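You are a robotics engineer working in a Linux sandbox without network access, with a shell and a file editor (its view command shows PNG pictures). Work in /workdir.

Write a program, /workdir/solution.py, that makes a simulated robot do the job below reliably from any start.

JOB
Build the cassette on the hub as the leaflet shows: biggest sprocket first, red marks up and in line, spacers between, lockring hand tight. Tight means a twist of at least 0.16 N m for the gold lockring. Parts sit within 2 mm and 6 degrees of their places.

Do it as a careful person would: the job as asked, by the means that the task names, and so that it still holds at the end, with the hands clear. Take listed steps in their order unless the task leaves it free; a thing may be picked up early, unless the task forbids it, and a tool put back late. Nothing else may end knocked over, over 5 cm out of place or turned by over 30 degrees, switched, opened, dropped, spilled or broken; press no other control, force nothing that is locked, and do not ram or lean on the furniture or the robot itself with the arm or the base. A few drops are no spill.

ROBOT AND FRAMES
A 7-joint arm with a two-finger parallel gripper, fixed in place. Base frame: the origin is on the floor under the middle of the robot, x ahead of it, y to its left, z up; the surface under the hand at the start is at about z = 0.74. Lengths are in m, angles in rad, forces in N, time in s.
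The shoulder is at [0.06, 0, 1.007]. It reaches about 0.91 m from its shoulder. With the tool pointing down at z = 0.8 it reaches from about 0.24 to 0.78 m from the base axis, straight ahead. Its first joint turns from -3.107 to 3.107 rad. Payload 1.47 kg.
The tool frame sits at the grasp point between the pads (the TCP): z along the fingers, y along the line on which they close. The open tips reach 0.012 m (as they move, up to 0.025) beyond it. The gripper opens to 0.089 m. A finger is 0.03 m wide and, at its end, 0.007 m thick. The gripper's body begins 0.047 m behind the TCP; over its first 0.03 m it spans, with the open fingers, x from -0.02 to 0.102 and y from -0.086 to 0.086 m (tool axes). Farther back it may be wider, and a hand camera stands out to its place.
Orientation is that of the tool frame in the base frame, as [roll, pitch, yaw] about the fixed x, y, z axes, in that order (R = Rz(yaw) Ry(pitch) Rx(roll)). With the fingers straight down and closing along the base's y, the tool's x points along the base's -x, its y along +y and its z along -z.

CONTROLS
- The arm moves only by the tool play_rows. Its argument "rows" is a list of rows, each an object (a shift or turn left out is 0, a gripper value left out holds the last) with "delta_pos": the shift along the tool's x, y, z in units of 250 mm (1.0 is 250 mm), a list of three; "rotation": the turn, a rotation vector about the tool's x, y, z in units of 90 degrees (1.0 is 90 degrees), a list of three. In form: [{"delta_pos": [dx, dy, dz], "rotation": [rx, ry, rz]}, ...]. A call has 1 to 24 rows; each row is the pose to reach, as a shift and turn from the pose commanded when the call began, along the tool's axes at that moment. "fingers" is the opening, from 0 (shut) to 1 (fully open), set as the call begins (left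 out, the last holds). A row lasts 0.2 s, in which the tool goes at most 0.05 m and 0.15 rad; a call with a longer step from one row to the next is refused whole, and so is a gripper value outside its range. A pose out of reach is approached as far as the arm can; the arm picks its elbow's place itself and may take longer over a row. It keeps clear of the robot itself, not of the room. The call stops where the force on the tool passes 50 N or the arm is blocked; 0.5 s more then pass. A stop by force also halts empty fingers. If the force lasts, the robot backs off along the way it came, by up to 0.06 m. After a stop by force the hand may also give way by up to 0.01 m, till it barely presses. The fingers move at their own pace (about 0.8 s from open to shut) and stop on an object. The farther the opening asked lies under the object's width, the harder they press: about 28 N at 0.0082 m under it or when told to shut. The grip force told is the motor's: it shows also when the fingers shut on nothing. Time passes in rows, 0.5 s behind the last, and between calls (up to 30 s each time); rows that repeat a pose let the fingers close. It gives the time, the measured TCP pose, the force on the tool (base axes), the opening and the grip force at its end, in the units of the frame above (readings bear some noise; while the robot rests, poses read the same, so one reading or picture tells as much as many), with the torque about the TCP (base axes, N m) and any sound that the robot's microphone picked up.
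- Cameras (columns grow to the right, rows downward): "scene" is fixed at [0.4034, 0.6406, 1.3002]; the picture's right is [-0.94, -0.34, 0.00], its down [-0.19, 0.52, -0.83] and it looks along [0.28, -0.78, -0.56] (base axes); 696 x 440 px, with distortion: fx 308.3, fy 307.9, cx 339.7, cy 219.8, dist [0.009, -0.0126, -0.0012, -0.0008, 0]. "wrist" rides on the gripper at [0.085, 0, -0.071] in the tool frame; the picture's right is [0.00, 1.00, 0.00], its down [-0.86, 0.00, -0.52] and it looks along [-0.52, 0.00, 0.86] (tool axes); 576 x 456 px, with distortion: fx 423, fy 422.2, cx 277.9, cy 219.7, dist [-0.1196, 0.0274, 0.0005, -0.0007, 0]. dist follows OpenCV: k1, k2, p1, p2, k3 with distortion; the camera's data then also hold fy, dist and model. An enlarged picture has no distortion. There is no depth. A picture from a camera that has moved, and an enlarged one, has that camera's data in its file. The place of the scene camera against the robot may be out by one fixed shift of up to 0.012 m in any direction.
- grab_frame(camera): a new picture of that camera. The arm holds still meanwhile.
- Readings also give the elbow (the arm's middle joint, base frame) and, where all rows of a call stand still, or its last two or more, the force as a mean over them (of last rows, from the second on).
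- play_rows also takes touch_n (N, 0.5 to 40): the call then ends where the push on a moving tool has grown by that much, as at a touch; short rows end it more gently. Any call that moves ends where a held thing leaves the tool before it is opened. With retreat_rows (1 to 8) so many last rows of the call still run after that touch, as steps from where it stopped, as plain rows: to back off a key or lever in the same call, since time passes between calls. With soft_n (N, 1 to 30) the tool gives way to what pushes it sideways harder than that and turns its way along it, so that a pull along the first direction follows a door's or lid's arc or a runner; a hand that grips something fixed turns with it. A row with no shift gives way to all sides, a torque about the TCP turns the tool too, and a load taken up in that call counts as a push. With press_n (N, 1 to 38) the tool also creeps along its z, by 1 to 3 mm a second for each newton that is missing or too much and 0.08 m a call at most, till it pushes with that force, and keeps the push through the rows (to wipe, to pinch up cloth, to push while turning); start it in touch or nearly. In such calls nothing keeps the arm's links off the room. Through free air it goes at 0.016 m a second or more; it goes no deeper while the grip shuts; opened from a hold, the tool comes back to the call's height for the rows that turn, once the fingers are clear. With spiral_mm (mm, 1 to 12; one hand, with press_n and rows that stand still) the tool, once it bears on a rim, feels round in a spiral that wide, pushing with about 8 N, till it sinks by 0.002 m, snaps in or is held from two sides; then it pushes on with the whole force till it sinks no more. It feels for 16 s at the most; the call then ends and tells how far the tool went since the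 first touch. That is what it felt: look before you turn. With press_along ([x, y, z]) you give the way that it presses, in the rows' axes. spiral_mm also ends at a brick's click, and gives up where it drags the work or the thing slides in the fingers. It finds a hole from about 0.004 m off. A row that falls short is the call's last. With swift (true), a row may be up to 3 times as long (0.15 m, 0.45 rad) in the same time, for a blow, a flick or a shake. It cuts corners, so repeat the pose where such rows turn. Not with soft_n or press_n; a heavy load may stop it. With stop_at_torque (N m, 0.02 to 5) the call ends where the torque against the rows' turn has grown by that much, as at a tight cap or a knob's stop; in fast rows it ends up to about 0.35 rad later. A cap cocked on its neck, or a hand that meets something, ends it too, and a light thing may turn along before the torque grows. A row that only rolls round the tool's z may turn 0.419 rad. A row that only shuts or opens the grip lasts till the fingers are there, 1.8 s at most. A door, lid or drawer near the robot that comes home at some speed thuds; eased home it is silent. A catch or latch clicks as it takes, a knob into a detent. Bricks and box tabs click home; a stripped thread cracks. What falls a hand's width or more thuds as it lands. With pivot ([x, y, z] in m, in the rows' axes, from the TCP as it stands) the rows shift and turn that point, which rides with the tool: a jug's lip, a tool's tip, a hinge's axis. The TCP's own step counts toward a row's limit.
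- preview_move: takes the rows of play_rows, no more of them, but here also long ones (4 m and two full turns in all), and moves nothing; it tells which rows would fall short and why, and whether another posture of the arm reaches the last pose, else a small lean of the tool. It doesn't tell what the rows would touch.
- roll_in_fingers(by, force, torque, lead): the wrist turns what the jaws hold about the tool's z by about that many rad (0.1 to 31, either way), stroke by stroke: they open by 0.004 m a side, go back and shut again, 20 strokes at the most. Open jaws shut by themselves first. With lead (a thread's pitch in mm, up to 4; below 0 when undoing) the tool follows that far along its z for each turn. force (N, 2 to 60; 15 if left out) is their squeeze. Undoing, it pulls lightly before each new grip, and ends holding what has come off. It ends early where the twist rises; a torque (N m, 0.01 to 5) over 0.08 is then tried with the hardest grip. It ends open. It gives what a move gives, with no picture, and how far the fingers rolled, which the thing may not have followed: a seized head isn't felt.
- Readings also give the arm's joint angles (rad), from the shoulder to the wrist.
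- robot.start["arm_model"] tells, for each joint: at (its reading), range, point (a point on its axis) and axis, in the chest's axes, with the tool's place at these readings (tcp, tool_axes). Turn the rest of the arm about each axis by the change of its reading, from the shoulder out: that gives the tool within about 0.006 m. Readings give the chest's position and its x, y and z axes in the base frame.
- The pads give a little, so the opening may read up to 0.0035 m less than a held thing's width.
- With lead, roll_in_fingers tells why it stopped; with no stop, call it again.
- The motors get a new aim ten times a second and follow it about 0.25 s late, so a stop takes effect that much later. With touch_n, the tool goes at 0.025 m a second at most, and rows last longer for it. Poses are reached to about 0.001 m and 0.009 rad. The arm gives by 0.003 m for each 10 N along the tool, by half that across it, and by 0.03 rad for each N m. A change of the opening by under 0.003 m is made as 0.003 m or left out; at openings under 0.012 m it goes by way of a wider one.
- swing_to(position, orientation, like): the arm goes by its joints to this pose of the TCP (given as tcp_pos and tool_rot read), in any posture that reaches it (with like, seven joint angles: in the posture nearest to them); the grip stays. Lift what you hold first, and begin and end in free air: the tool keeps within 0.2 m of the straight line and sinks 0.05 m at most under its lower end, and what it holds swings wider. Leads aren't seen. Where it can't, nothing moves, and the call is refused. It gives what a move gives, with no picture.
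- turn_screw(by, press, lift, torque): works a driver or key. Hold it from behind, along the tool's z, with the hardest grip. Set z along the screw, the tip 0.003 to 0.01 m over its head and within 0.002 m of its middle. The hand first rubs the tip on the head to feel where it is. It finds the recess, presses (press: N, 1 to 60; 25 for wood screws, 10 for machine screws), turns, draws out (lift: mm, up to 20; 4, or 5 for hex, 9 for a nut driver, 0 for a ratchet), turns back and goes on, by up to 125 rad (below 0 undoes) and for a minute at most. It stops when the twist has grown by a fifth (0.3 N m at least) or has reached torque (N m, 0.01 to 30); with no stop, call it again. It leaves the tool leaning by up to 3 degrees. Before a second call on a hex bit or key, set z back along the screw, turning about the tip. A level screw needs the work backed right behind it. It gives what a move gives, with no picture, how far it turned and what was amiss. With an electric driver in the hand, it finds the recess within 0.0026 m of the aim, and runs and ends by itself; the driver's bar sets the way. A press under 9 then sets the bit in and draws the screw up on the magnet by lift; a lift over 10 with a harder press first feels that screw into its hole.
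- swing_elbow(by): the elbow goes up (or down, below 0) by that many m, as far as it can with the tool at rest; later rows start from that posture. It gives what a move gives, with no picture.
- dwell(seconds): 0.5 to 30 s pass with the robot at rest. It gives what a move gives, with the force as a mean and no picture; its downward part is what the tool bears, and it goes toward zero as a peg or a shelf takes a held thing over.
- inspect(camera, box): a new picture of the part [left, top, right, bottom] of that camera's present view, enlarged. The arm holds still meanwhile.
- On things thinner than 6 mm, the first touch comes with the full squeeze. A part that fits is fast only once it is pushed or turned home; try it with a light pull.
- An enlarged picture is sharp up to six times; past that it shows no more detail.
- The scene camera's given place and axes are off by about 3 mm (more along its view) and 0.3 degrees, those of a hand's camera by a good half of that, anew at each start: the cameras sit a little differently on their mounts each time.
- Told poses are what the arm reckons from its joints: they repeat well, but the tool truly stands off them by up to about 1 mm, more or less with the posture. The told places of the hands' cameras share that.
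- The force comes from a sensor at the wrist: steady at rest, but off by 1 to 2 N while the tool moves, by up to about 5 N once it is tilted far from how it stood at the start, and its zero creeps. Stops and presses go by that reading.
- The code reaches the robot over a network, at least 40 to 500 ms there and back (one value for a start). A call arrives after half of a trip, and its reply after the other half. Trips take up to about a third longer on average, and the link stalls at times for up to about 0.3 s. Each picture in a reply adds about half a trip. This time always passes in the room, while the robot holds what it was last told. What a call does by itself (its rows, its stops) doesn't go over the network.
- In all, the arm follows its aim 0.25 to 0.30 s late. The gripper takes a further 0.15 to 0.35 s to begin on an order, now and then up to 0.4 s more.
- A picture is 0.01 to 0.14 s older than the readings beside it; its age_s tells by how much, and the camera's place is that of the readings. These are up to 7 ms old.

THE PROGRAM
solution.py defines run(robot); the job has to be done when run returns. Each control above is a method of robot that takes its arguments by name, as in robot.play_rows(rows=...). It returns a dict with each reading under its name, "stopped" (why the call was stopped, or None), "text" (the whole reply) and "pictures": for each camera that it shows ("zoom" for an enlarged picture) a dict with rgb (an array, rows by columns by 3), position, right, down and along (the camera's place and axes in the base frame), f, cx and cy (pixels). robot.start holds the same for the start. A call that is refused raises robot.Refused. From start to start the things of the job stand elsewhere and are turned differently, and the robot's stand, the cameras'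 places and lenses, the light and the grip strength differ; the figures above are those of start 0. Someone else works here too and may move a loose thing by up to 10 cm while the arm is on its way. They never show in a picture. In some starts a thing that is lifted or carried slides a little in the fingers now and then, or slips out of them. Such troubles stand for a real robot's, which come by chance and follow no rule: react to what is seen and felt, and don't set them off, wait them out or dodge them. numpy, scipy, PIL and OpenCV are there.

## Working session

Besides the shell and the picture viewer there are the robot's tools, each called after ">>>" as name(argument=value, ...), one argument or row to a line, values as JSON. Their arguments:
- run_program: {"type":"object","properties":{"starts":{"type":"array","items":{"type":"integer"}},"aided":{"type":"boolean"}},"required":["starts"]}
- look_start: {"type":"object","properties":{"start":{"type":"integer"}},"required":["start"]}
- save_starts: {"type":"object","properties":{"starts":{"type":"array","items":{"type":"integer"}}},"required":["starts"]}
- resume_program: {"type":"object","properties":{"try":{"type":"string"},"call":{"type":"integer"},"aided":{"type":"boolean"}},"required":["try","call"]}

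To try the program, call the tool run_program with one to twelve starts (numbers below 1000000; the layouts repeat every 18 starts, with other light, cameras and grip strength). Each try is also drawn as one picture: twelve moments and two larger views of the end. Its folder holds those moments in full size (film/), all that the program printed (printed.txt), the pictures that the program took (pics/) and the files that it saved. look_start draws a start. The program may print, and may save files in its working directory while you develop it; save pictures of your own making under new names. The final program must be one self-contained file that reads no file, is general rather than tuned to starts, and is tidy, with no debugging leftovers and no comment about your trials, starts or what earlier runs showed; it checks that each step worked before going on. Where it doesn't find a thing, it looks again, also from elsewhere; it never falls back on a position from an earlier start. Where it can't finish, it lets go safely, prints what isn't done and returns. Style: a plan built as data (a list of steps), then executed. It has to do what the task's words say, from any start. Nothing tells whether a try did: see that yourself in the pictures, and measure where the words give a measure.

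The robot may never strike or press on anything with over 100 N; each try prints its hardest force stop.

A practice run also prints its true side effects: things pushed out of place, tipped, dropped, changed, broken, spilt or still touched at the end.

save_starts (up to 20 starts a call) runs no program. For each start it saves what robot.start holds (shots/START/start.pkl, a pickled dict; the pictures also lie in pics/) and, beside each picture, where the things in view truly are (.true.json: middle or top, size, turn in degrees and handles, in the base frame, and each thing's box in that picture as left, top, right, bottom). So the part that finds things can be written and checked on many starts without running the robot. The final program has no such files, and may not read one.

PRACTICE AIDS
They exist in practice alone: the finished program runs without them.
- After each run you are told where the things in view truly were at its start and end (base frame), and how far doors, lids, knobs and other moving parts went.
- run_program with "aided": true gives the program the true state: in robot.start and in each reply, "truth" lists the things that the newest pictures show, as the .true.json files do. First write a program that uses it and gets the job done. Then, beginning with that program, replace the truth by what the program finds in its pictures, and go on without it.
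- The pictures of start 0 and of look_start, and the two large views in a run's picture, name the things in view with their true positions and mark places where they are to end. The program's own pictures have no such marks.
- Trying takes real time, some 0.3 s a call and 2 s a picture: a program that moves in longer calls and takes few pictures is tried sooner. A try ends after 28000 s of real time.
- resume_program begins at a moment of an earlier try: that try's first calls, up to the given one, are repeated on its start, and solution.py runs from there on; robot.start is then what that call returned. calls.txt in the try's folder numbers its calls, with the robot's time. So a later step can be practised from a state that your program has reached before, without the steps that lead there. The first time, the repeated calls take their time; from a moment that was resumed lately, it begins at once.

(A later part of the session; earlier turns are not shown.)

```bash
cd /workdir/my && wc -l src/*.py && cat build.sh final.sh && cat src/e_job.py
```

```text
   165 src/a_geometry.py
   190 src/b_shapes.py
   358 src/c_vision.py
   179 src/d_arm.py
    14 src/dbg.py
   736 src/e_job.py
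    31 src/x1.py
    14 src/x10.py
     4 src/x11.py
    24 src/x12.py
    37 src/x13.py
    33 src/x14.py
    24 src/x15.py
    17 src/x2.py
    49 src/x3.py
    42 src/x4.py
    37 src/x5.py
    62 src/x6.py
    19 src/x7.py
    10 src/x8.py
    15 src/x9.py
  2060 total
#!/bin/bash
cd /workdir/my/src; cat a_geometry.py dbg.py b_shapes.py c_vision.py d_arm.py e_job.py $@ > /workdir/solution.py; python3 -m py_compile /workdir/solution.py && echo built
#!/bin/bash
cd /workdir/my/src; cat a_geometry.py b_shapes.py c_vision.py d_arm.py e_job.py | grep -v "# DBG" | python3 -c "
import sys,re
print(re.sub(r'\n{4,}', '\n\n\n', sys.stdin.read()).rstrip())" > /workdir/solution.py; python3 -m py_compile /workdir/solution.py && echo built final $(wc -l < /workdir/solution.py)


# ---------------------------------------------------------------- the job

class Bench:
    """What has been seen where, and the search for what hasn't."""

    def __init__(self, arm):
        self.arm = arm
        self.seen = {part: [] for part in (HUB, *SPROCKETS, SPACER, LOCKRING)}     # (score, pose) of each sighting
        self.pegs = []      # places of the pegs that the parts wait on
        self.rows = 0.0     # direction of the rows of spacers
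        self.side = 0.0     # direction between the last two views from above

    def places(self, *parts):
        return [pose.p for part in parts for _, pose in self.seen[part]]

    def distance_to_pegs(self, spot):
        return min(level_distance(spot, peg) for peg in self.pegs)

    def enter(self, part, score, pose):
        """Keeps the best sighting of each place."""
        if all(level_distance(pose.p, other.p) > 15 * MM or score > rival for rival, other in self.seen[part]):
            self.forget(part, pose)
            self.seen[part].append((score, pose))

    def forget(self, part, pose):
        self.seen[part] = [entry for entry in self.seen[part] if level_distance(pose.p, entry[1].p) > 15 * MM]

    def search(self, wanted):
        """Surveys the bench anew until it has seen the wanted number of each part; returns the pictures."""
        arm, pictures = self.arm, []
        self.seen.update({part: [] for part in wanted})
        arm.rise()
        spots = [(np.radians(angle), 0.43) for angle in range(-75, 106, 30)]
        spots += [(np.radians(angle), 0.68) for angle in range(-70, 91, 20)]
        while spots and any(len(self.seen[part]) < count for part, count in wanted.items()):
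            known = self.places(*self.seen)
            focus = np.mean(known, axis=0) if known else arm.aim.p
            spot = min(spots, key=lambda s: level_distance(viewpoint(*s).p, focus))
            spots.remove(spot)
            if not arm.swing(viewpoint(*spot)):
                log('swing refused', spot)  # DBG
                continue
            pictures.append(arm.picture())
            view = View(pictures[-1], arm.mount, arm.balance)
            edges = EdgeMap(view, Pose(view.middle_at(BENCH_HEIGHT)).at_height(0.0), 0.32)
            for part in wanted:
                for score, pose in edges.detect(part, part.waits_at):
                    self.enter(part, score, turned_to_mark(part, view, pose)[0])
            log('survey', np.degrees(spot[0]), spot[1], [len(v) for v in self.seen.values()])  # DBG
        return pictures

    def look_down(self, spot):
        """Views straight down from either side of a spot; the sides change from look to look."""
        self.side += 1.1
        cameras = [Pose(spot + way * turn_z(self.side)[:, 0]).at_height(HUB.waits_at + 0.19).p for way in (-0.04, 0.04)]
        return [self.arm.look() for camera in cameras if self.arm.swing(overhead(camera))]

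    def look_for(self, part, last_place, hub):
        """Finds a stray part, lying any way: near where it was last, else from ever farther pegs."""
        stations = sorted([hub.p, *self.pegs], key=lambda spot: level_distance(spot, last_place))
        others = self.places(part)
        self.arm.rise()
        self.arm.set_opening(0.09)
        while stations:
            station, views = stations[0], self.look_down(stations[0])
            stations = [spot for spot in stations if level_distance(spot, station) > 0.14]
            log('  looking at', station * 1000, self.arm.reply['clock'])  # DBG
            middle = Pose(last_place if level_distance(station, last_place) < 0.1 else station).at_height(BOARD_HEIGHT)
            tiles = [Pose(spot) for spot in (middle.p, *middle.apply(ring_points(0.115, count=6)))]
            near = [(Pose(hub.p), 0.03, range(-24, 17, 4), 0.9)] if level_distance(station, hub.p) < 0.1 else []
            near += [(tiles[0], 0.07, range(-40, 57, 6), 0.9)]
            around = [(tile, 0.07, range(-12, 31, 6), 0.1) for tile in tiles[1:]]
            around += [(tile, 0.07, range(-40, 57, 8), 0.9) for tile in tiles[1:]]
            searches = [*product([views, views[::-1]], near), *product([views], around)] if views else []
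            for pair, (centre, radius, rises, steepest) in searches:
                place = locate(pair, part, centre, radius, rises, steepest=steepest, lenience=0.08, others=others)
                if place is not None:
                    return place
        raise Setback(f"the {part.name} wasn't found")

    def take_stock(self, parts):
        """Notes where these parts wait, and their pegs; returns the pictures taken."""
        pictures = self.search(Counter(parts))
        for part, entries in self.seen.items(): log('  stock', part.name, [(round(s, 2), (p.p[:2] * 1000).round(), round(np.degrees(p.yaw))) for s, p in entries])  # DBG
        self.pegs += self.places(*SPROCKETS, SPACER)
        steps = np.array([complex(*(a - b)[:2]) for a, b in combinations(self.places(SPACER), 2)])
        steps = steps[(abs(steps) > 50 * MM) & (abs(steps) < 78 * MM)]
        if len(steps):
            self.rows = np.angle(np.sum((steps / abs(steps)) ** 4)) / 4
        return pictures


@dataclass
class Load:
    """A part in the hand."""

    part: Part
    held: Pose          # its pose in the tool frame
    yaw: float          # its yaw on the hub
    by_bore: bool = False
    face_up: bool = False
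    tries: int = 0


class Job:
    """The state of the assembly, and the actions that the plan is made of."""

    def __init__(self, robot):
        self.arm = Arm(robot)
        self.bench = Bench(self.arm)
        self.hub = None
        self.drift = np.zeros(3)    # from where the hub shows from aside to where it shows from right above
        self.stack = []         # (part, height of its top over the hub's rim)
        self.load = None
        self.short_steps = 0    # how many more short steps the lockring is to be turned by
        self.lost_at = None     # where the part of the present step was last known to be
        self.misses = []        # headings at which it couldn't be picked up
        self.homes = {}         # for each kind of part, the place that it was taken from

    # ---- finding

    def survey(self):
        """Calibrates the hand camera on the fingers and notes where the parts wait."""
        arm = self.arm
        arm.set_opening(0.09)
        first = arm.picture()
        arm.mount, arm.balance = calibrate_mount([first]), colour_balance(first)
        pictures = self.bench.take_stock([HUB, *STACKING_ORDER])
        arm.mount = calibrate_mount([first] + pictures[:5])
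        self.homes = {part: self.whereabouts(part).p for part in (*SPROCKETS, LOCKRING) if self.bench.seen[part]}
        log('mount', arm.mount.offset_from(NOMINAL_MOUNT) * 1000)  # DBG

    def find_hub(self):
        """Measures the hub's place and the direction of its red mark from close by."""
        arm = self.arm
        if not self.bench.seen[HUB]:
            self.bench.search({HUB: 3})
        arm.rise()
        for _, guess in sorted(self.bench.seen[HUB], key=lambda entry: -entry[0]):
            for side in (0.0, 2.1, -2.1):
                if not arm.swing(overhead(guess.p + 0.055 * guess.spun(side).R[:, 0] + 0.19 * UP)):
                    continue
                view = arm.look()
                found = EdgeMap(view, Pose(guess.p), 0.07).detect(HUB)
                log('hub candidates', [(s, fmt(p)) for s, p in found])  # DBG
                if not found and self.hub is None:
                    break
                pose, _ = turned_to_mark(HUB, view, found[0][1] if found else self.hub)
                pose, _ = measure([view], HUB, pose, shifts=along_sight(view, guess.p, (-4, 0, 4)))
                marked, clear = turned_to_mark(HUB, view, pose)
                pose = measure_hub(arm.look_at(HUB, marked), marked, lenience=0.1)
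                log('hub', fmt(marked), clear, 'r', level_distance(marked.p, SHOULDER))  # DBG
                if clear and pose is not None:
                    self.hub = pose
                    return
        self.bench.seen[HUB] = []
        raise Setback("the hub wasn't found")

    def see_hub(self):
        """Measures the hub anew, as the arm's readings differ a little from posture to posture."""
        pose = measure_hub(self.arm.look_at(HUB, self.hub), self.hub)
        if pose is None:
            self.back_off()
            self.find_hub()
            raise Setback("the hub had to be found again")
        self.hub = pose

    def see_load(self):
        """Measures how the part sits in the hand; returns the view."""
        load = self.load
        view = self.arm.look_at(load.part, self.arm.tool @ load.held)
        pose = locate([view], load.part, view.tool @ load.held, 15 * MM, rises=(-3, 0, 3, 6))
        if pose is None:
            raise Setback(f"the {load.part.name} doesn't show in the hand")
        load.held = view.tool.inverse() @ pose
        load.face_up = load.face_up or turned_to_mark(load.part, view, pose)[1]
        return view

    def whereabouts(self, part, stray=False):
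        """Where the part was seen; it is looked for if it has gone missing."""
        sightings = self.bench.seen[part]
        if stray:
            return self.bench.look_for(part, self.hub.p if self.lost_at is None else self.lost_at, self.hub)
        if part is SPACER:
            return min((pose for _, pose in sightings), key=lambda pose: level_distance(pose.p, self.hub.p))
        return max(sightings, key=lambda entry: entry[0])[1]

    # ---- picking up

    def obstacles(self, place):
        """The hub, the pegs and the parts on them, other than what stands at this place, as upright posts."""
        x, y, rim = self.hub.p
        posts = [(x, y, rim + 12 * MM, 9 * MM), (x, y, rim, 21 * MM), (x, y, rim - FLANGE_DEPTH, FLANGE_RADIUS)]
        posts += [(x, y, rim + top, part.width / 2) for part, top in self.stack]
        posts += [(*spot, part.width / 2) for part in (*SPROCKETS, LOCKRING) for spot in self.bench.places(part)]
        for x, y, z in self.bench.pegs:
            posts += [(x, y, z + 8 * MM, 17 * MM), (x, y, z, 22 * MM)]
        return np.array([post for post in posts if level_distance(np.array(post), place) > 12 * MM])

    def choose_grip(self, part, place, stray, present=None):
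        """The tool pose that takes the part, and the part's yaw on the hub.

        The hand is in reach at both places, clear of the rest and, if its present pose is given, near to that.
        """
        hand, posts = hand_points(part.width + 11 * MM), self.obstacles(place.p)
        headings = turns = np.radians(np.arange(0, 360, 10))
        if part.teeth:
            headings = place.yaw + np.arange(2 * part.teeth) * np.pi / part.teeth
        elif part is SPACER and any(np.linalg.norm(place.p - peg) < 8 * MM for peg in self.bench.pegs):
            headings = self.bench.rows + np.arange(4) * np.pi / 2       # between the ribs that it rests on

        def cost_at_hub(tool):
            wrist = wrist_angle(tool.p, tool.heading) + (0.0 if tool.lean > 0.1 else np.pi / 2)
            return min(strain(tool), 20) + 0.5 * abs(wrist) + 30 * max(-tool.lean - 0.1, tool.lean - 0.6, 0)

        options = []
        for lean in [*LEANS, *STEEP_LEANS] if stray else LEANS:
            easiest = min(turns, key=lambda heading: cost_at_hub(part.grip(self.hub.raised(0.03), heading, lean)))
            for heading in headings:
                tool = part.grip(place, heading, lean)
                yaw = self.hub.yaw if part.teeth else place.yaw + easiest - heading
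                at_hub = Pose(self.hub.p + 0.03 * UP, turn_z(yaw)) @ place.inverse() @ tool
                gap = clearance(tool.apply(hand), posts)
                cost = (strain(tool.at_height(TRAVEL_HEIGHT)) + cost_at_hub(at_hub)
                        + lean * (8 + 1000 * abs(part.contact(place, heading))) + 2000 * part.slant(place, heading)
                        + 0.2 * abs(wrist_angle(tool.p, heading) - wrist_angle(at_hub.p, at_hub.heading))
                        + 3000 * max(8 * MM - gap, 0) + 100 * max(20 * MM - gap, 0)
                        + sum(10 * np.cos(heading - miss) ** 8 for miss in self.misses))
                if part.lies_low(place):        # only the fingers' corner is to dip, beside what the part leans on
                    cost += 25 * max(np.sin(place.tilt + 0.17) - place.R[:, 2] @ tool.R[:, 0], 0)
                if present is not None:
                    cost += 3 * np.linalg.norm(tool.offset_from(present)[3:])
                options.append((cost, tool, yaw))
                options[-1] += (at_hub, gap)  # DBG
        best = min(options, key=lambda option: option[0]); options = [best[:3]]  # DBG
        log('  grip: cost %.1f wrists %.0f %.0f lean %.0f gap %.1f hublean %.0f slant %.1f' % (best[0], np.degrees(wrist_angle(place.p, best[1].heading)), np.degrees(wrist_angle(self.hub.p, best[3].heading)), np.degrees(best[1].lean), best[4] * 1000, np.degrees(best[3].lean), 1000 * part.slant(place, best[1].heading)))  # DBG
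        _, tool, yaw = min(options, key=lambda option: option[0])
        return tool, yaw

    def choose_bore_grip(self, place):
        """The tool pose that takes a part by its bore: in reach, clear of the rest and at a slope to its face."""
        hand, posts = hand_points(BORE_OPENING), self.obstacles(place.p)

        def cost(tool):
            slope, roll, _ = place.R[:, 2] @ tool.R
            return (strain(tool.at_height(TRAVEL_HEIGHT)) + 40 * (abs(slope - 0.47) + abs(roll))
                    + 2000 * max(10 * MM - clearance(tool.apply(hand), posts), 0)
                    + 3 * np.linalg.norm(tool.offset_from(self.arm.aim)[3:]))

        options = product(np.radians(np.arange(0, 360, 10)), (*LEANS, *STEEP_LEANS))
        return min((bore_grip(place, heading, lean) for heading, lean in options), key=cost)

    def is_hemmed_in(self, part, place, grip):
        """Whether a fallen part is better taken by its bore: there is no room at its rim, or a try there failed."""
< truncated lines 286-466 >
...         if len(efforts) == len(WIGGLES) - 1 and before > 0.0:
                self.check_for_slide()
            log('   wiggle', efforts[0])  # DBG
            self.wiggle(*efforts[0])
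            if self.load_height() > before - 1.5 * MM:
                efforts.pop(0)

    def release(self):
        """Eases the push and lets go."""
        arm, load = self.arm, self.load
        arm.move(arm.aim.at_height(max(arm.aim.p[2], arm.tool.p[2])))
        self.lost_at, self.load = (arm.tool @ load.held).p, None
        arm.set_opening(load.part.opening(7 * MM, load.by_bore))

    def is_seated(self, part, seat):
        """Looks whether the part is in its place.

        One sprocket stands out from another best in the whole view. The last one needs a closer look, as it is
        hardly higher when it lies on the hub's rim.
        """
        arm, closely = self.arm, part not in SPROCKETS[:-1]
        above = arm.aim.at_height(self.hub.p[2] + 0.05)
        arm.move(above, self.sighting_pose(above, turn_z(above.heading) @ [0.3, 0.0, -1.0]), step=0.015, settle=2)
        arm.catch_up()
        view = arm.look_at(part, self.hub.raised(seat / 2), 14 * MM) if closely else arm.look()
        hub = measure_hub(view, self.hub) or self.hub
        guess = hub.raised(max(seat, 0.0))
        if part.teeth:
            guess, share = measure_on_hub(view, part, hub, seat)
            log('  seat: %.2f over, share %.2f' % ((guess.p[2] - hub.p[2] - seat) * 1000, share), guess.offset_from(hub)[[0, 1, 5]] * 1000)  # DBG
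            if share > (0.6 if closely else 0.45) and lies_right(part, guess, hub, seat):
                return True
        if part is SPACER and rim_is_covered(view, hub):
            return False
        place = locate([view], part, guess, 12 * MM, lenience=0.0 if part is SPACER else 0.12)
        if place is None:
            return part is SPACER and spacer_shows(view, hub, seat)
        log('  lies at', (place.p - hub.p) * 1000, 'seat %.1f' % (seat * 1000))  # DBG
        return lies_right(part, place, hub, seat)

    def rest_on_rim(self):
        """Sets the sprocket in the hand down on the hub's rim, spline on spline; returns where it lies."""
        arm, part = self.arm, self.load.part
        crosswise = min((-0.35, 0.35), key=lambda turn: strain(self.on_axis(0.03, turn=turn)))
        arm.park(self.on_axis(part.thickness + 3 * MM, turn=crosswise))
        arm.move(self.on_axis(part.thickness - 2 * MM, turn=crosswise), step=0.002, touch_n=2)
        place = arm.tool @ self.load.held
        show(arm, 'on rim %.1f' % (self.load_height() * 1000))  # DBG
        self.release()
        self.back_off()
        return place

    def turn_over(self):
        """Turns the load face up: rests it on the hub, takes it again with the hand level and rolls the wrist."""
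        arm, part = self.arm, self.load.part
        place = self.rest_on_rim()
        heading = min((heading_for(place.p, wrist) for wrist in (-0.9, 0.9)),
                      key=lambda heading: self.bench.distance_to_pegs(place.p + 0.15 * turn_z(heading)[:, 0]))
        heading += wrap(2 * part.teeth * (place.yaw - heading)) / (2 * part.teeth)
        before, after = pointing_down(heading, 1.52), pointing_down(heading + np.pi, -1.26)
        room = part.thickness - max([top for other, top in self.stack if other.teeth], default=-FLANGE_DEPTH)
        spot = [np.clip(room - 17 * MM, -11 * MM, 8 * MM), 0.0, tip_reach(part.width) - 10 * MM]

        def holding(axes, height):
            return Pose(place.p + height * UP - axes @ spot, axes)

        arm.unwind()
        try:
            upright = min((holding(pointing_down(heading, lean), 0.09) for lean in (*LEANS, *STEEP_LEANS)), key=strain)
            if not (arm.travel(upright) and arm.move(holding(before, 0.09), settle=1) and arm.joints[5] > 0.5):
                raise Setback("the hand can't be held level")
            arm.move(holding(before, 0.035), step=0.01, settle=2)
            show(arm, 'level'); log(arm.joints)  # DBG
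            place = locate([arm.look()], part, place, 6 * MM, steepest=0.1) or place
            if not (arm.park(holding(before, 0.035)) and arm.move(holding(before, 0.0), step=0.003, touch_n=4)):
                raise Setback(f"the level hand doesn't get round the {part.name}")
            arm.set_opening(part.width - FULL_SQUEEZE)
            self.load = Load(part, arm.tool.inverse() @ place, self.hub.yaw)
            show(arm, 'level grip')  # DBG
            self.check_load()
            halfway = before @ turn_z(-np.copysign(np.pi / 2, arm.joints[6]))
            arm.move(holding(before, 0.09), holding(halfway, 0.09), holding(after, 0.09), step=0.015)
            show(arm, 'rolled'); log(arm.joints)  # DBG
            if arm.park(holding(after, 0.045)):
                arm.move(holding(after, 0.003), step=0.003, touch_n=4)
            show(arm, 'lowered %.1f' % (self.load_height() * 1000))  # DBG
            self.release()
        finally:
            self.back_off()
            arm.rise()

    def fetch(self, part, seat):
        """Takes the part into the hand, unless it turns out to have fallen into its place."""
        lost = self.lost_at is not None
        if lost and level_distance(self.arm.aim.p, self.hub.p) < 0.025 and self.is_seated(part, seat):
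            return
        stray = lost or not self.bench.seen[part]
        guess = self.whereabouts(part, stray)
        if not lies_right(part, guess, self.hub, seat):
            self.pick_up(part, guess, stray)

    def fit(self, part, seat):
        """Slides the part in the hand down to its seat, and looks that it is seated."""
        self.load.tries += 1
        if self.load.tries > 3 or self.held_awkwardly() or self.held_too_deep():
            self.put_back()
            raise Setback(f"the {part.name} has to be gripped afresh")
        self.line_up()
        if not self.load.face_up:
            self.turn_over()
            raise Setback(f"the {part.name} lay face down")
        if self.held_too_deep():
            raise Setback(f"the {part.name} sits too deep in the fingers")
        self.push_home(seat)
        self.release()
        if not self.is_seated(part, seat):
            raise Setback(f"the {part.name} isn't seated on the hub")

    def put_on(self, part):
        """Adds the part to the stack."""
        top = self.stack[-1][1] if self.stack else -FLANGE_DEPTH
        seat = THREAD_START if part is LOCKRING else top + part.thickness
        if self.load is None:
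            self.fetch(part, seat)
        if self.load is not None:
            self.fit(part, seat)
        self.stack.append((part, seat))
        self.lost_at, self.misses = None, []

    # ---- screwing

    def ring_grip(self, height, wrist, lean):
        """The tool pose that holds the lockring on the hub, its top this high over the rim."""
        grip = LOCKRING.grip(Pose(self.hub.p + self.drift).raised(height), heading_for(self.hub.p, wrist), lean)
        return grip.raised(LOCKRING.bite - TURNING_BITE)

    def choose_stroke(self):
        """The hand's lean and how far the wrist can then turn to either side of straight ahead."""
        def sweep(lean):
            angles = np.arange(0.3, 2.35, 0.05)
            easy = [strain(self.ring_grip(THREAD_START, angle, lean)) == 0 for angle in angles]
            return angles[max(np.cumprod(easy).sum() - 1, 0)]

        lean = max(LEANS, key=lambda lean: sweep(lean) - lean)
        return lean, sweep(lean)

    def stroke(self, height, lean, sweep):
        """Grips the lockring, turns it clockwise through one sweep and lets go; returns the twist it held last.

        Once it resists, it is turned in short steps, with the twist read at rest after each.
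        """
        arm, wrist = self.arm, -sweep
        idle = arm.twist_about(self.hub.p)
        arm.set_opening(LOCKRING.width - FULL_SQUEEZE)
        show(arm, 'regrip')  # DBG
        while True:
            if abs(arm.opening - LOCKRING.width) > 2 * MM:
                self.short_steps = 5
                raise Setback("the fingers aren't on the lockring")
            if wrist > sweep - 0.05 or self.short_steps and arm.twist_about(self.hub.p) - idle > HAND_TIGHT + 0.04:
                break
            end = min(wrist + (0.1 if self.short_steps else 3.0), sweep)
            angles = np.linspace(wrist, end, int((end - wrist) / 0.14) + 2)[1:]
            poses = [self.ring_grip(height - 0.3 * MM - THREAD_LEAD * (angle + sweep), angle, lean) for angle in angles]
            free = arm.follow(poses, settle=2, stop_at_torque=2 * HAND_TIGHT if self.short_steps else SNUG)
            free = free and arm.twist_about(self.hub.p) - idle < 0.7 * SNUG
            self.short_steps = max(self.short_steps - 1, 0) if free else 5
            self.turned += wrist_angle(self.hub.p, arm.aim.heading) - wrist  # DBG
            wrist = max(wrist_angle(self.hub.p, arm.aim.heading), wrist + 0.02)
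            show(arm, f'turned {self.turned:.2f} twist {arm.twist_about(self.hub.p) - idle:.2f}')  # DBG
        held = arm.twist_about(self.hub.p)
        arm.set_opening(LOCKRING.width + 8 * MM)
        log('  held %.2f' % (held - arm.twist_about(self.hub.p)))  # DBG
        return held - arm.twist_about(self.hub.p)

    def tighten(self):
        """Screws the lockring down stroke by stroke, watching it sink, until it holds a firm twist."""
        arm = self.arm
        lean, sweep = self.choose_stroke()
        log('  stroke', np.degrees(lean), sweep); self.turned = 0  # DBG
        ring = self.hub.raised(self.stack[-1][1])
        arm.set_opening(LOCKRING.width + 8 * MM)
        arm.travel(self.ring_grip(THREAD_START + 0.015, -sweep, lean))
        for _ in range(int(1.6 * (THREAD_START - THREAD_END) / THREAD_LEAD / (2 * sweep))):
            ring = locate([arm.look_at(LOCKRING, ring)], LOCKRING, Pose(ring.p), 6 * MM, rises=(-6, -3, 0, 3),
                          tilt_leeway=0.005, steepest=0.1)
            if ring is None:
                raise Setback("the lockring doesn't show on the hub")
            height = max(ring.p[2] - self.hub.p[2], THREAD_END)
            log('  ring at %.2f' % ((ring.p[2] - self.hub.p[2]) * 1000))  # DBG
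            self.stack[-1] = (LOCKRING, height)
            arm.park(self.ring_grip(height, -sweep, lean), step=0.005)
            if self.stroke(height, lean, sweep) > HAND_TIGHT:
                if height > THREAD_END + 2 * sweep * THREAD_LEAD + 1.5 * MM:
                    raise Setback("the lockring binds before it is home")
                return
            arm.catch_up()
            angles = np.linspace(wrist_angle(self.hub.p, arm.aim.heading), -sweep, int(sweep / 0.07) + 2)
            arm.follow([self.ring_grip(height, angle, lean) for angle in angles], settle=1)
        raise Setback("the lockring doesn't get tight")

    # ---- ending a step

    def back_off(self):
        """Lifts the hand clear, after giving the fingers some play unless it carries a part."""
        arm = self.arm
        if self.load is not None and not self.holds_load():
            self.lost_at, self.load = (arm.tool @ self.load.held).p, None
        elif self.load is None:
            arm.move(arm.aim.at_height(max(arm.aim.p[2], arm.tool.p[2])))
            arm.set_opening(arm.opening + 8 * MM if arm.opening > BORE_OPENING + 5 * MM else BORE_OPENING - 11 * MM)
        arm.move(arm.aim.at_height(max(arm.aim.p[2], TRAVEL_HEIGHT + 0.02)), step=0.01, settle=1)
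        arm.catch_up()

    def withdraw(self):
        self.arm.rise()

    def give_up(self):
        self.back_off()
        if self.load is not None:
            self.put_back()
        self.withdraw()

    def put_back(self):
        """Sets the load down level where it waited, and lifts the hand clear."""
        arm, load = self.arm, self.load
        home = self.homes[load.part]
        hand, posts = hand_points(load.part.opening(7 * MM, load.by_bore)), self.obstacles(home)

        def over_home(yaw, height):
            return Pose(home + height * UP, turn_z(yaw)) @ load.held.inverse()

        def cost(yaw):
            tool = over_home(yaw, 0.0)
            return (strain(tool.at_height(TRAVEL_HEIGHT)) + 1000 * max(12 * MM - clearance(tool.apply(hand), posts), 0)
                    + 0.5 * abs(wrist_angle(tool.p, tool.heading)))

        yaw = min(np.radians(np.arange(0, 360, 5)), key=cost)
        if load.part is SPACER:
            yaw = min(yaw + self.bench.rows - over_home(yaw, 0.0).heading + np.arange(4) * np.pi / 2, key=cost)
        log('  put back: cost %.1f lean %.0f' % (cost(yaw), np.degrees(over_home(yaw, 0).lean)))  # DBG
        arm.travel(over_home(yaw, 0.03))
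        self.check_load()
        view = arm.look_at(load.part, arm.tool @ load.held)
        seen = locate([view], load.part, view.tool @ load.held, 15 * MM, rises=(-3, 0, 3, 6), lenience=0.0)
        load.held = load.held if seen is None else view.tool.inverse() @ seen
        if not arm.park(over_home(yaw, 0.02 if load.by_bore else 0.013), step=0.006):
            self.homes[load.part] = self.hub.raised(load.part.thickness).p
            raise Setback(f"the {load.part.name} couldn't be brought back")
        arm.move(over_home(yaw, -1 * MM), step=0.002, touch_n=2)
        show(arm, 'back %.1f' % (((arm.tool @ load.held).p[2] - home[2]) * 1000))  # DBG
        self.release()
        self.bench.enter(load.part, 1.0, Pose(home, turn_z(yaw)))
        self.lost_at = None
        self.back_off()


# ---------------------------------------------------------------- the plan

@dataclass
class Step:
    title: str
    action: object
    arguments: tuple = ()


def make_plan():
    plan = [Step("look over the bench", Job.survey), Step("find the hub", Job.find_hub)]
    for index, part in enumerate(STACKING_ORDER):
        name = f"spacer {index // 2 + 1}" if part is SPACER else f"the {part.name}"
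        plan.append(Step(f"put on {name}", Job.put_on, (part,)))
    return plan + [Step("screw the lockring tight", Job.tighten), Step("take the hand away", Job.withdraw)]


def carry_out(job, step):
    """Tries a step until it has worked; returns whether it did."""
    deadline = job.arm.clock + PATIENCE
    for attempt in range(ATTEMPTS):
        if job.arm.clock > deadline:
            break
        try:
            if attempt:
                job.back_off()
            step.action(job, *step.arguments)
            return True
        except (Setback, job.arm.robot.Refused) as trouble:
            print(f"Trying to {step.title}: {trouble}")
            log('TROUBLE', trouble)  # DBG
    return False


def run(robot):
    job, plan = Job(robot), make_plan()
    for index, step in enumerate(plan):
        log('=====', step.title)  # DBG
        if not carry_out(job, step):
            carry_out(job, Step("let go", Job.give_up))
            print("Not done: " + "; ".join(step.title for step in plan[index:]))
            return
    print("The cassette is built and its lockring is tight.")
```

```bash
cd /workdir/my && sed -n 255,470p src/e_job.py
```

```text
    def is_hemmed_in(self, part, place, grip):
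        """Whether a fallen part is better taken by its bore: there is no room at its rim, or a try there failed."""
        if part is LOCKRING or place.p[2] > self.hub.p[2] - 2 * FLANGE_DEPTH:
            return False
        no_room = clearance(grip.apply(hand_points(part.opening(11 * MM))), self.obstacles(place.p)) < 0.0
        return self.bench.distance_to_pegs(place.p) > 22 * MM and no_room != (len(self.misses) % 2 == 1)

    def approach(self, part, guess, stray):
        """Brings the open hand over the part and measures where it lies."""
        arm = self.arm
        self.bench.forget(part, guess)
        self.lost_at = guess.p
        self.homes.setdefault(part, guess.p)
        arm.set_opening(part.opening(11 * MM))
        above = self.choose_grip(part, guess, stray)[0].raised(max(SPROCKETS[0].waits_at - guess.p[2], 0.0) + 0.028)
        if stray:
            arm.travel(above.at_height(max(above.p[2], TRAVEL_HEIGHT)))
            arm.move(above, step=0.005, settle=2, touch_n=4)
            show(arm, 'above')  # DBG
            view = arm.look() if part.teeth else arm.look_at(part, guess, 14 * MM)
            return (locate([view], part, guess, 12 * MM, steepest=0.1, lenience=0.0)
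                    or locate([view], part, Pose(guess.p), 12 * MM, steepest=0.55, lenience=0.0) or guess)
        arm.travel(above)
        show(arm, 'above')  # DBG
        place = locate([arm.look_at(part, guess, 22 * MM)], part, guess, 25 * MM, tilt_leeway=0.01)
        if place is None:
            self.bench.take_stock(STACKING_ORDER[len(self.stack):])
            self.bench.forget(part, guess)
            self.lost_at = None if self.bench.seen[part] else guess.p
            raise Setback(f"the {part.name} isn't where it was")
        if place.tilt < 0.1 and abs(place.p[2] - part.waits_at) < 5 * MM:
            self.homes[part] = place.p
        return place

    def pick_up(self, part, guess, stray):
        """Takes the part by its rim, or else by spreading the fingers in its bore, and lifts it."""
        arm, place = self.arm, self.approach(part, guess, stray)
        grip, yaw = self.choose_grip(part, place, stray, arm.aim)
        by_bore = stray and self.is_hemmed_in(part, place, grip)
        self.misses.append(grip.heading)
        if by_bore:
            grip = self.choose_bore_grip(place)
            log('  grip: cost 0 wrists %.0f 0 lean %.0f gap BORE' % (np.degrees(wrist_angle(place.p, grip.heading)), np.degrees(grip.lean)))  # DBG
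            arm.set_opening(part.opening(11 * MM, by_bore))
            arm.travel(grip.at_height(arm.aim.p[2]))
        over = grip.at_height(arm.aim.p[2])
        arm.move(over, grip.at_height(max(grip.p[2] + 0.012, over.p[2] - 0.016)), step=0.015, settle=2)
        empty = arm.force[2]
        arm.move(grip, step=0.003, touch_n=3)
        show(arm, 'down %.1f' % ((arm.tool.p[2] - grip.p[2]) * 1000))  # DBG
        if arm.tool.p[2] - grip.p[2] > (BORE_BITE if by_bore else part.bite):
            raise Setback(f"the fingers met something above the {part.name}")
        shallow = by_bore or arm.tool.p[2] - grip.p[2] > 1.5 * MM or part.lies_low(place)
        arm.set_opening(part.opening(-(GENTLE_SQUEEZE if shallow else FULL_SQUEEZE), by_bore))
        show(arm, 'grip')  # DBG
        self.load = Load(part, arm.tool.inverse() @ place, yaw, by_bore)
        self.check_load()
        arm.move(grip.raised(0.012), step=0.004, settle=3)
        log('  weight %.2f of %.2f' % (empty - arm.force[2], part.weight))  # DBG
        if empty - arm.force[2] > part.weight + 1.0:
            arm.move(grip, step=0.003)
            self.load = None
            raise Setback(f"something else comes up with the {part.name}")
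        self.check_load()
        self.misses = []
        under_stack = (part.width + SPROCKETS[0].width) / 2 + 4 * MM - level_distance(place.p, self.hub.p)
        if under_stack > 0 and place.p[2] < self.hub.p[2] - 2 * FLANGE_DEPTH:
            outward = unit((place.p - self.hub.p) * [1, 1, 0])
            arm.move(Pose(arm.aim.p + under_stack * outward + 0.02 * UP, arm.aim.R), step=0.005)

    def holds_load(self):
        """The gripper's readings tell; but not of fingers that are spread in a bore, so that hold is looked at."""
        arm, load = self.arm, self.load
        if not load.by_bore:
            return arm.squeeze > 4 and abs(arm.opening - load.part.width) < 3 * MM
        seen = seen_between_fingers(arm.look_at(load.part, arm.tool @ load.held), load.part, load.held)
        load.held = seen or load.held
        return seen is not None

    def check_load(self):
        if not self.holds_load():
            show(self.arm, 'LOST')  # DBG
            raise Setback(f"the {self.load.part.name} isn't in the hand")

    # ---- stacking

    def on_axis(self, height, shift=(0.0, 0.0), turn=0.0):
        """The tool pose that holds the load level on the hub's axis, its top this high over the rim."""
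        return Pose(self.hub.p + self.drift + [*shift, height], turn_z(self.load.yaw + turn)) @ self.load.held.inverse()

    def load_height(self):
        return (self.arm.tool @ self.load.held).p[2] - self.hub.p[2]

    def lowest_reach(self):
        """The load's height at which the finger tips come down on the stack."""
        sprockets = [top for part, top in self.stack if part.teeth]
        return sprockets[-1] + self.load.part.overhang(self.load.held) if sprockets else -FLANGE_DEPTH

    def sighting_pose(self, tool, ray):
        """The tool shifted aside, so that the camera sees the hub along this ray."""
        camera = tool.apply(CAMERA_PLACE)
        spot = camera + ray * (self.hub.p[2] - camera[2]) / ray[2]
        return Pose(tool.p + self.hub.p - spot, tool.R)

    def held_too_deep(self):
        """Whether the finger tips would keep the sprocket in the hand from getting down to the splines."""
        return self.load.part.teeth > 0 and self.lowest_reach() > self.load.part.thickness + 0.7 * MM

    def held_awkwardly(self):
        """Whether the load is barely held, or so askew that the hand can't well bring it onto the hub."""
        tool, load = self.on_axis(0.03), self.load
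        log('  awkward? strain %.1f lean %.0f roll %.0f overhang %.1f' % (strain(tool), np.degrees(tool.lean), np.degrees(tool.R[2, 1]), 1000 * load.part.overhang(load.held)))  # DBG
        return (load.by_bore or strain(tool) > 15 or not -0.2 < tool.lean < 0.6 or abs(tool.R[2, 1]) > 0.2
                or load.part.overhang(load.held) < 2.4 * MM)

    def line_up(self):
        """Carries the load to the hub and holds it just over the rim, with the red marks in line."""
        arm, load = self.arm, self.load
        entry = THREAD_START if load.part is LOCKRING else load.part.thickness
        above = self.on_axis(entry + 26 * MM)
        arm.travel(self.sighting_pose(above, above.R @ PAST_THE_LOAD))
        show(arm, 'sight')  # DBG
        self.check_load()
        self.see_hub()
        self.see_load()
        if load.part.teeth:
            load.yaw = self.hub.yaw
        if strain(self.on_axis(0.03)) > strain(above) + 15:
            raise Setback(f"the {load.part.name} has turned in the fingers")
        arm.move(self.on_axis(entry + 26 * MM), self.on_axis(entry + 15 * MM), step=0.02, settle=2)
        show(arm, 'over')  # DBG
        self.check_load()
        view = self.see_load()
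        drift = None if load.part is LOCKRING else hub_drift(view, self.hub, view.tool @ load.held)
        self.drift = self.drift if drift is None else drift
        arrived = arm.park(self.on_axis(entry + 3 * MM), step=0.006)
        show(arm, 'hover')  # DBG
        log('  off axis', ((arm.tool @ load.held).p - self.hub.p - self.drift) * 1000)  # DBG
        self.check_load()
        if not arrived:
            raise Setback(f"the {load.part.name} couldn't be brought over the hub")

    def wiggle(self, force, sway, turn):
        """Presses the load down while circling it a little and turning it to and fro."""
        arm = self.arm
        height = (arm.aim @ self.load.held).p[2] - self.hub.p[2]
        on_rim = self.load_height() > self.load.part.thickness - 1.2 * MM
        middle = -(arm.tool.p - arm.aim.p)[:2] * on_rim
        poses = [self.on_axis(height, middle + sway * turn_z(phase)[:2, 0], turn * np.sin(2 * phase))
                 for phase in np.linspace(0, 2 * np.pi, 13)[1:]]
        arm.play(poses + [self.on_axis(height)] * 2, press_n=force, press_along=(-UP @ arm.aim.R).tolist())

    def check_for_slide(self):
        """Looks whether pushing has shifted the load in the fingers."""
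        load, known = self.load, self.load.held
        self.see_load()
        if np.linalg.norm(load.held.p - known.p) > 1.8 * MM:
            raise Setback(f"the {load.part.name} has slid in the fingers")
        load.held = known

    def push_home(self, seat):
        """Slides the load down the hub, till it or the finger tips are at the stack.

        If that takes it well onto the splines, it stops a little short: a finger tip that meets a tooth can jolt.
        """
        arm, part = self.arm, self.load.part
        goal = max(seat, self.lowest_reach())
        end = goal + (1.3 if goal < -2 * MM else -3) * MM
        for _ in range(3):
            if arm.move(self.on_axis(end), step=0.002, touch_n=5) or self.load_height() > -2 * MM:
                break
        efforts = list(WIGGLES)
        while True:
            show(arm, f'insert {self.load_height() * 1000:.1f} goal {goal * 1000:.1f} seat {seat * 1000:.1f}')  # DBG
            self.check_load()
            before = self.load_height()
            if before < max(goal, end) + 1.2 * MM:
                return
            if part is SPACER and before < 0.0 and len(efforts) < len(WIGGLES):
                return
            if not efforts:
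                raise Setback(f"the {part.name} doesn't go down the hub")
            if len(efforts) == len(WIGGLES) - 1 and before > 0.0:
                self.check_for_slide()
            log('   wiggle', efforts[0])  # DBG
            self.wiggle(*efforts[0])
            if self.load_height() > before - 1.5 * MM:
                efforts.pop(0)

    def release(self):
        """Eases the push and lets go."""
        arm, load = self.arm, self.load
        arm.move(arm.aim.at_height(max(arm.aim.p[2], arm.tool.p[2])))
        self.lost_at, self.load = (arm.tool @ load.held).p, None
        arm.set_opening(load.part.opening(7 * MM, load.by_bore))

    def is_seated(self, part, seat):
        """Looks whether the part is in its place.

        One sprocket stands out from another best in the whole view. The last one needs a closer look, as it is
        hardly higher when it lies on the hub's rim.
        """
        arm, closely = self.arm, part not in SPROCKETS[:-1]
        above = arm.aim.at_height(self.hub.p[2] + 0.05)
        arm.move(above, self.sighting_pose(above, turn_z(above.heading) @ [0.3, 0.0, -1.0]), step=0.015, settle=2)
        arm.catch_up()
        view = arm.look_at(part, self.hub.raised(seat / 2), 14 * MM) if closely else arm.look()
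        hub = measure_hub(view, self.hub) or self.hub
        guess = hub.raised(max(seat, 0.0))
        if part.teeth:
            guess, share = measure_on_hub(view, part, hub, seat)
            log('  seat: %.2f over, share %.2f' % ((guess.p[2] - hub.p[2] - seat) * 1000, share), guess.offset_from(hub)[[0, 1, 5]] * 1000)  # DBG
            if share > (0.6 if closely else 0.45) and lies_right(part, guess, hub, seat):
                return True
        if part is SPACER and rim_is_covered(view, hub):
            return False
```

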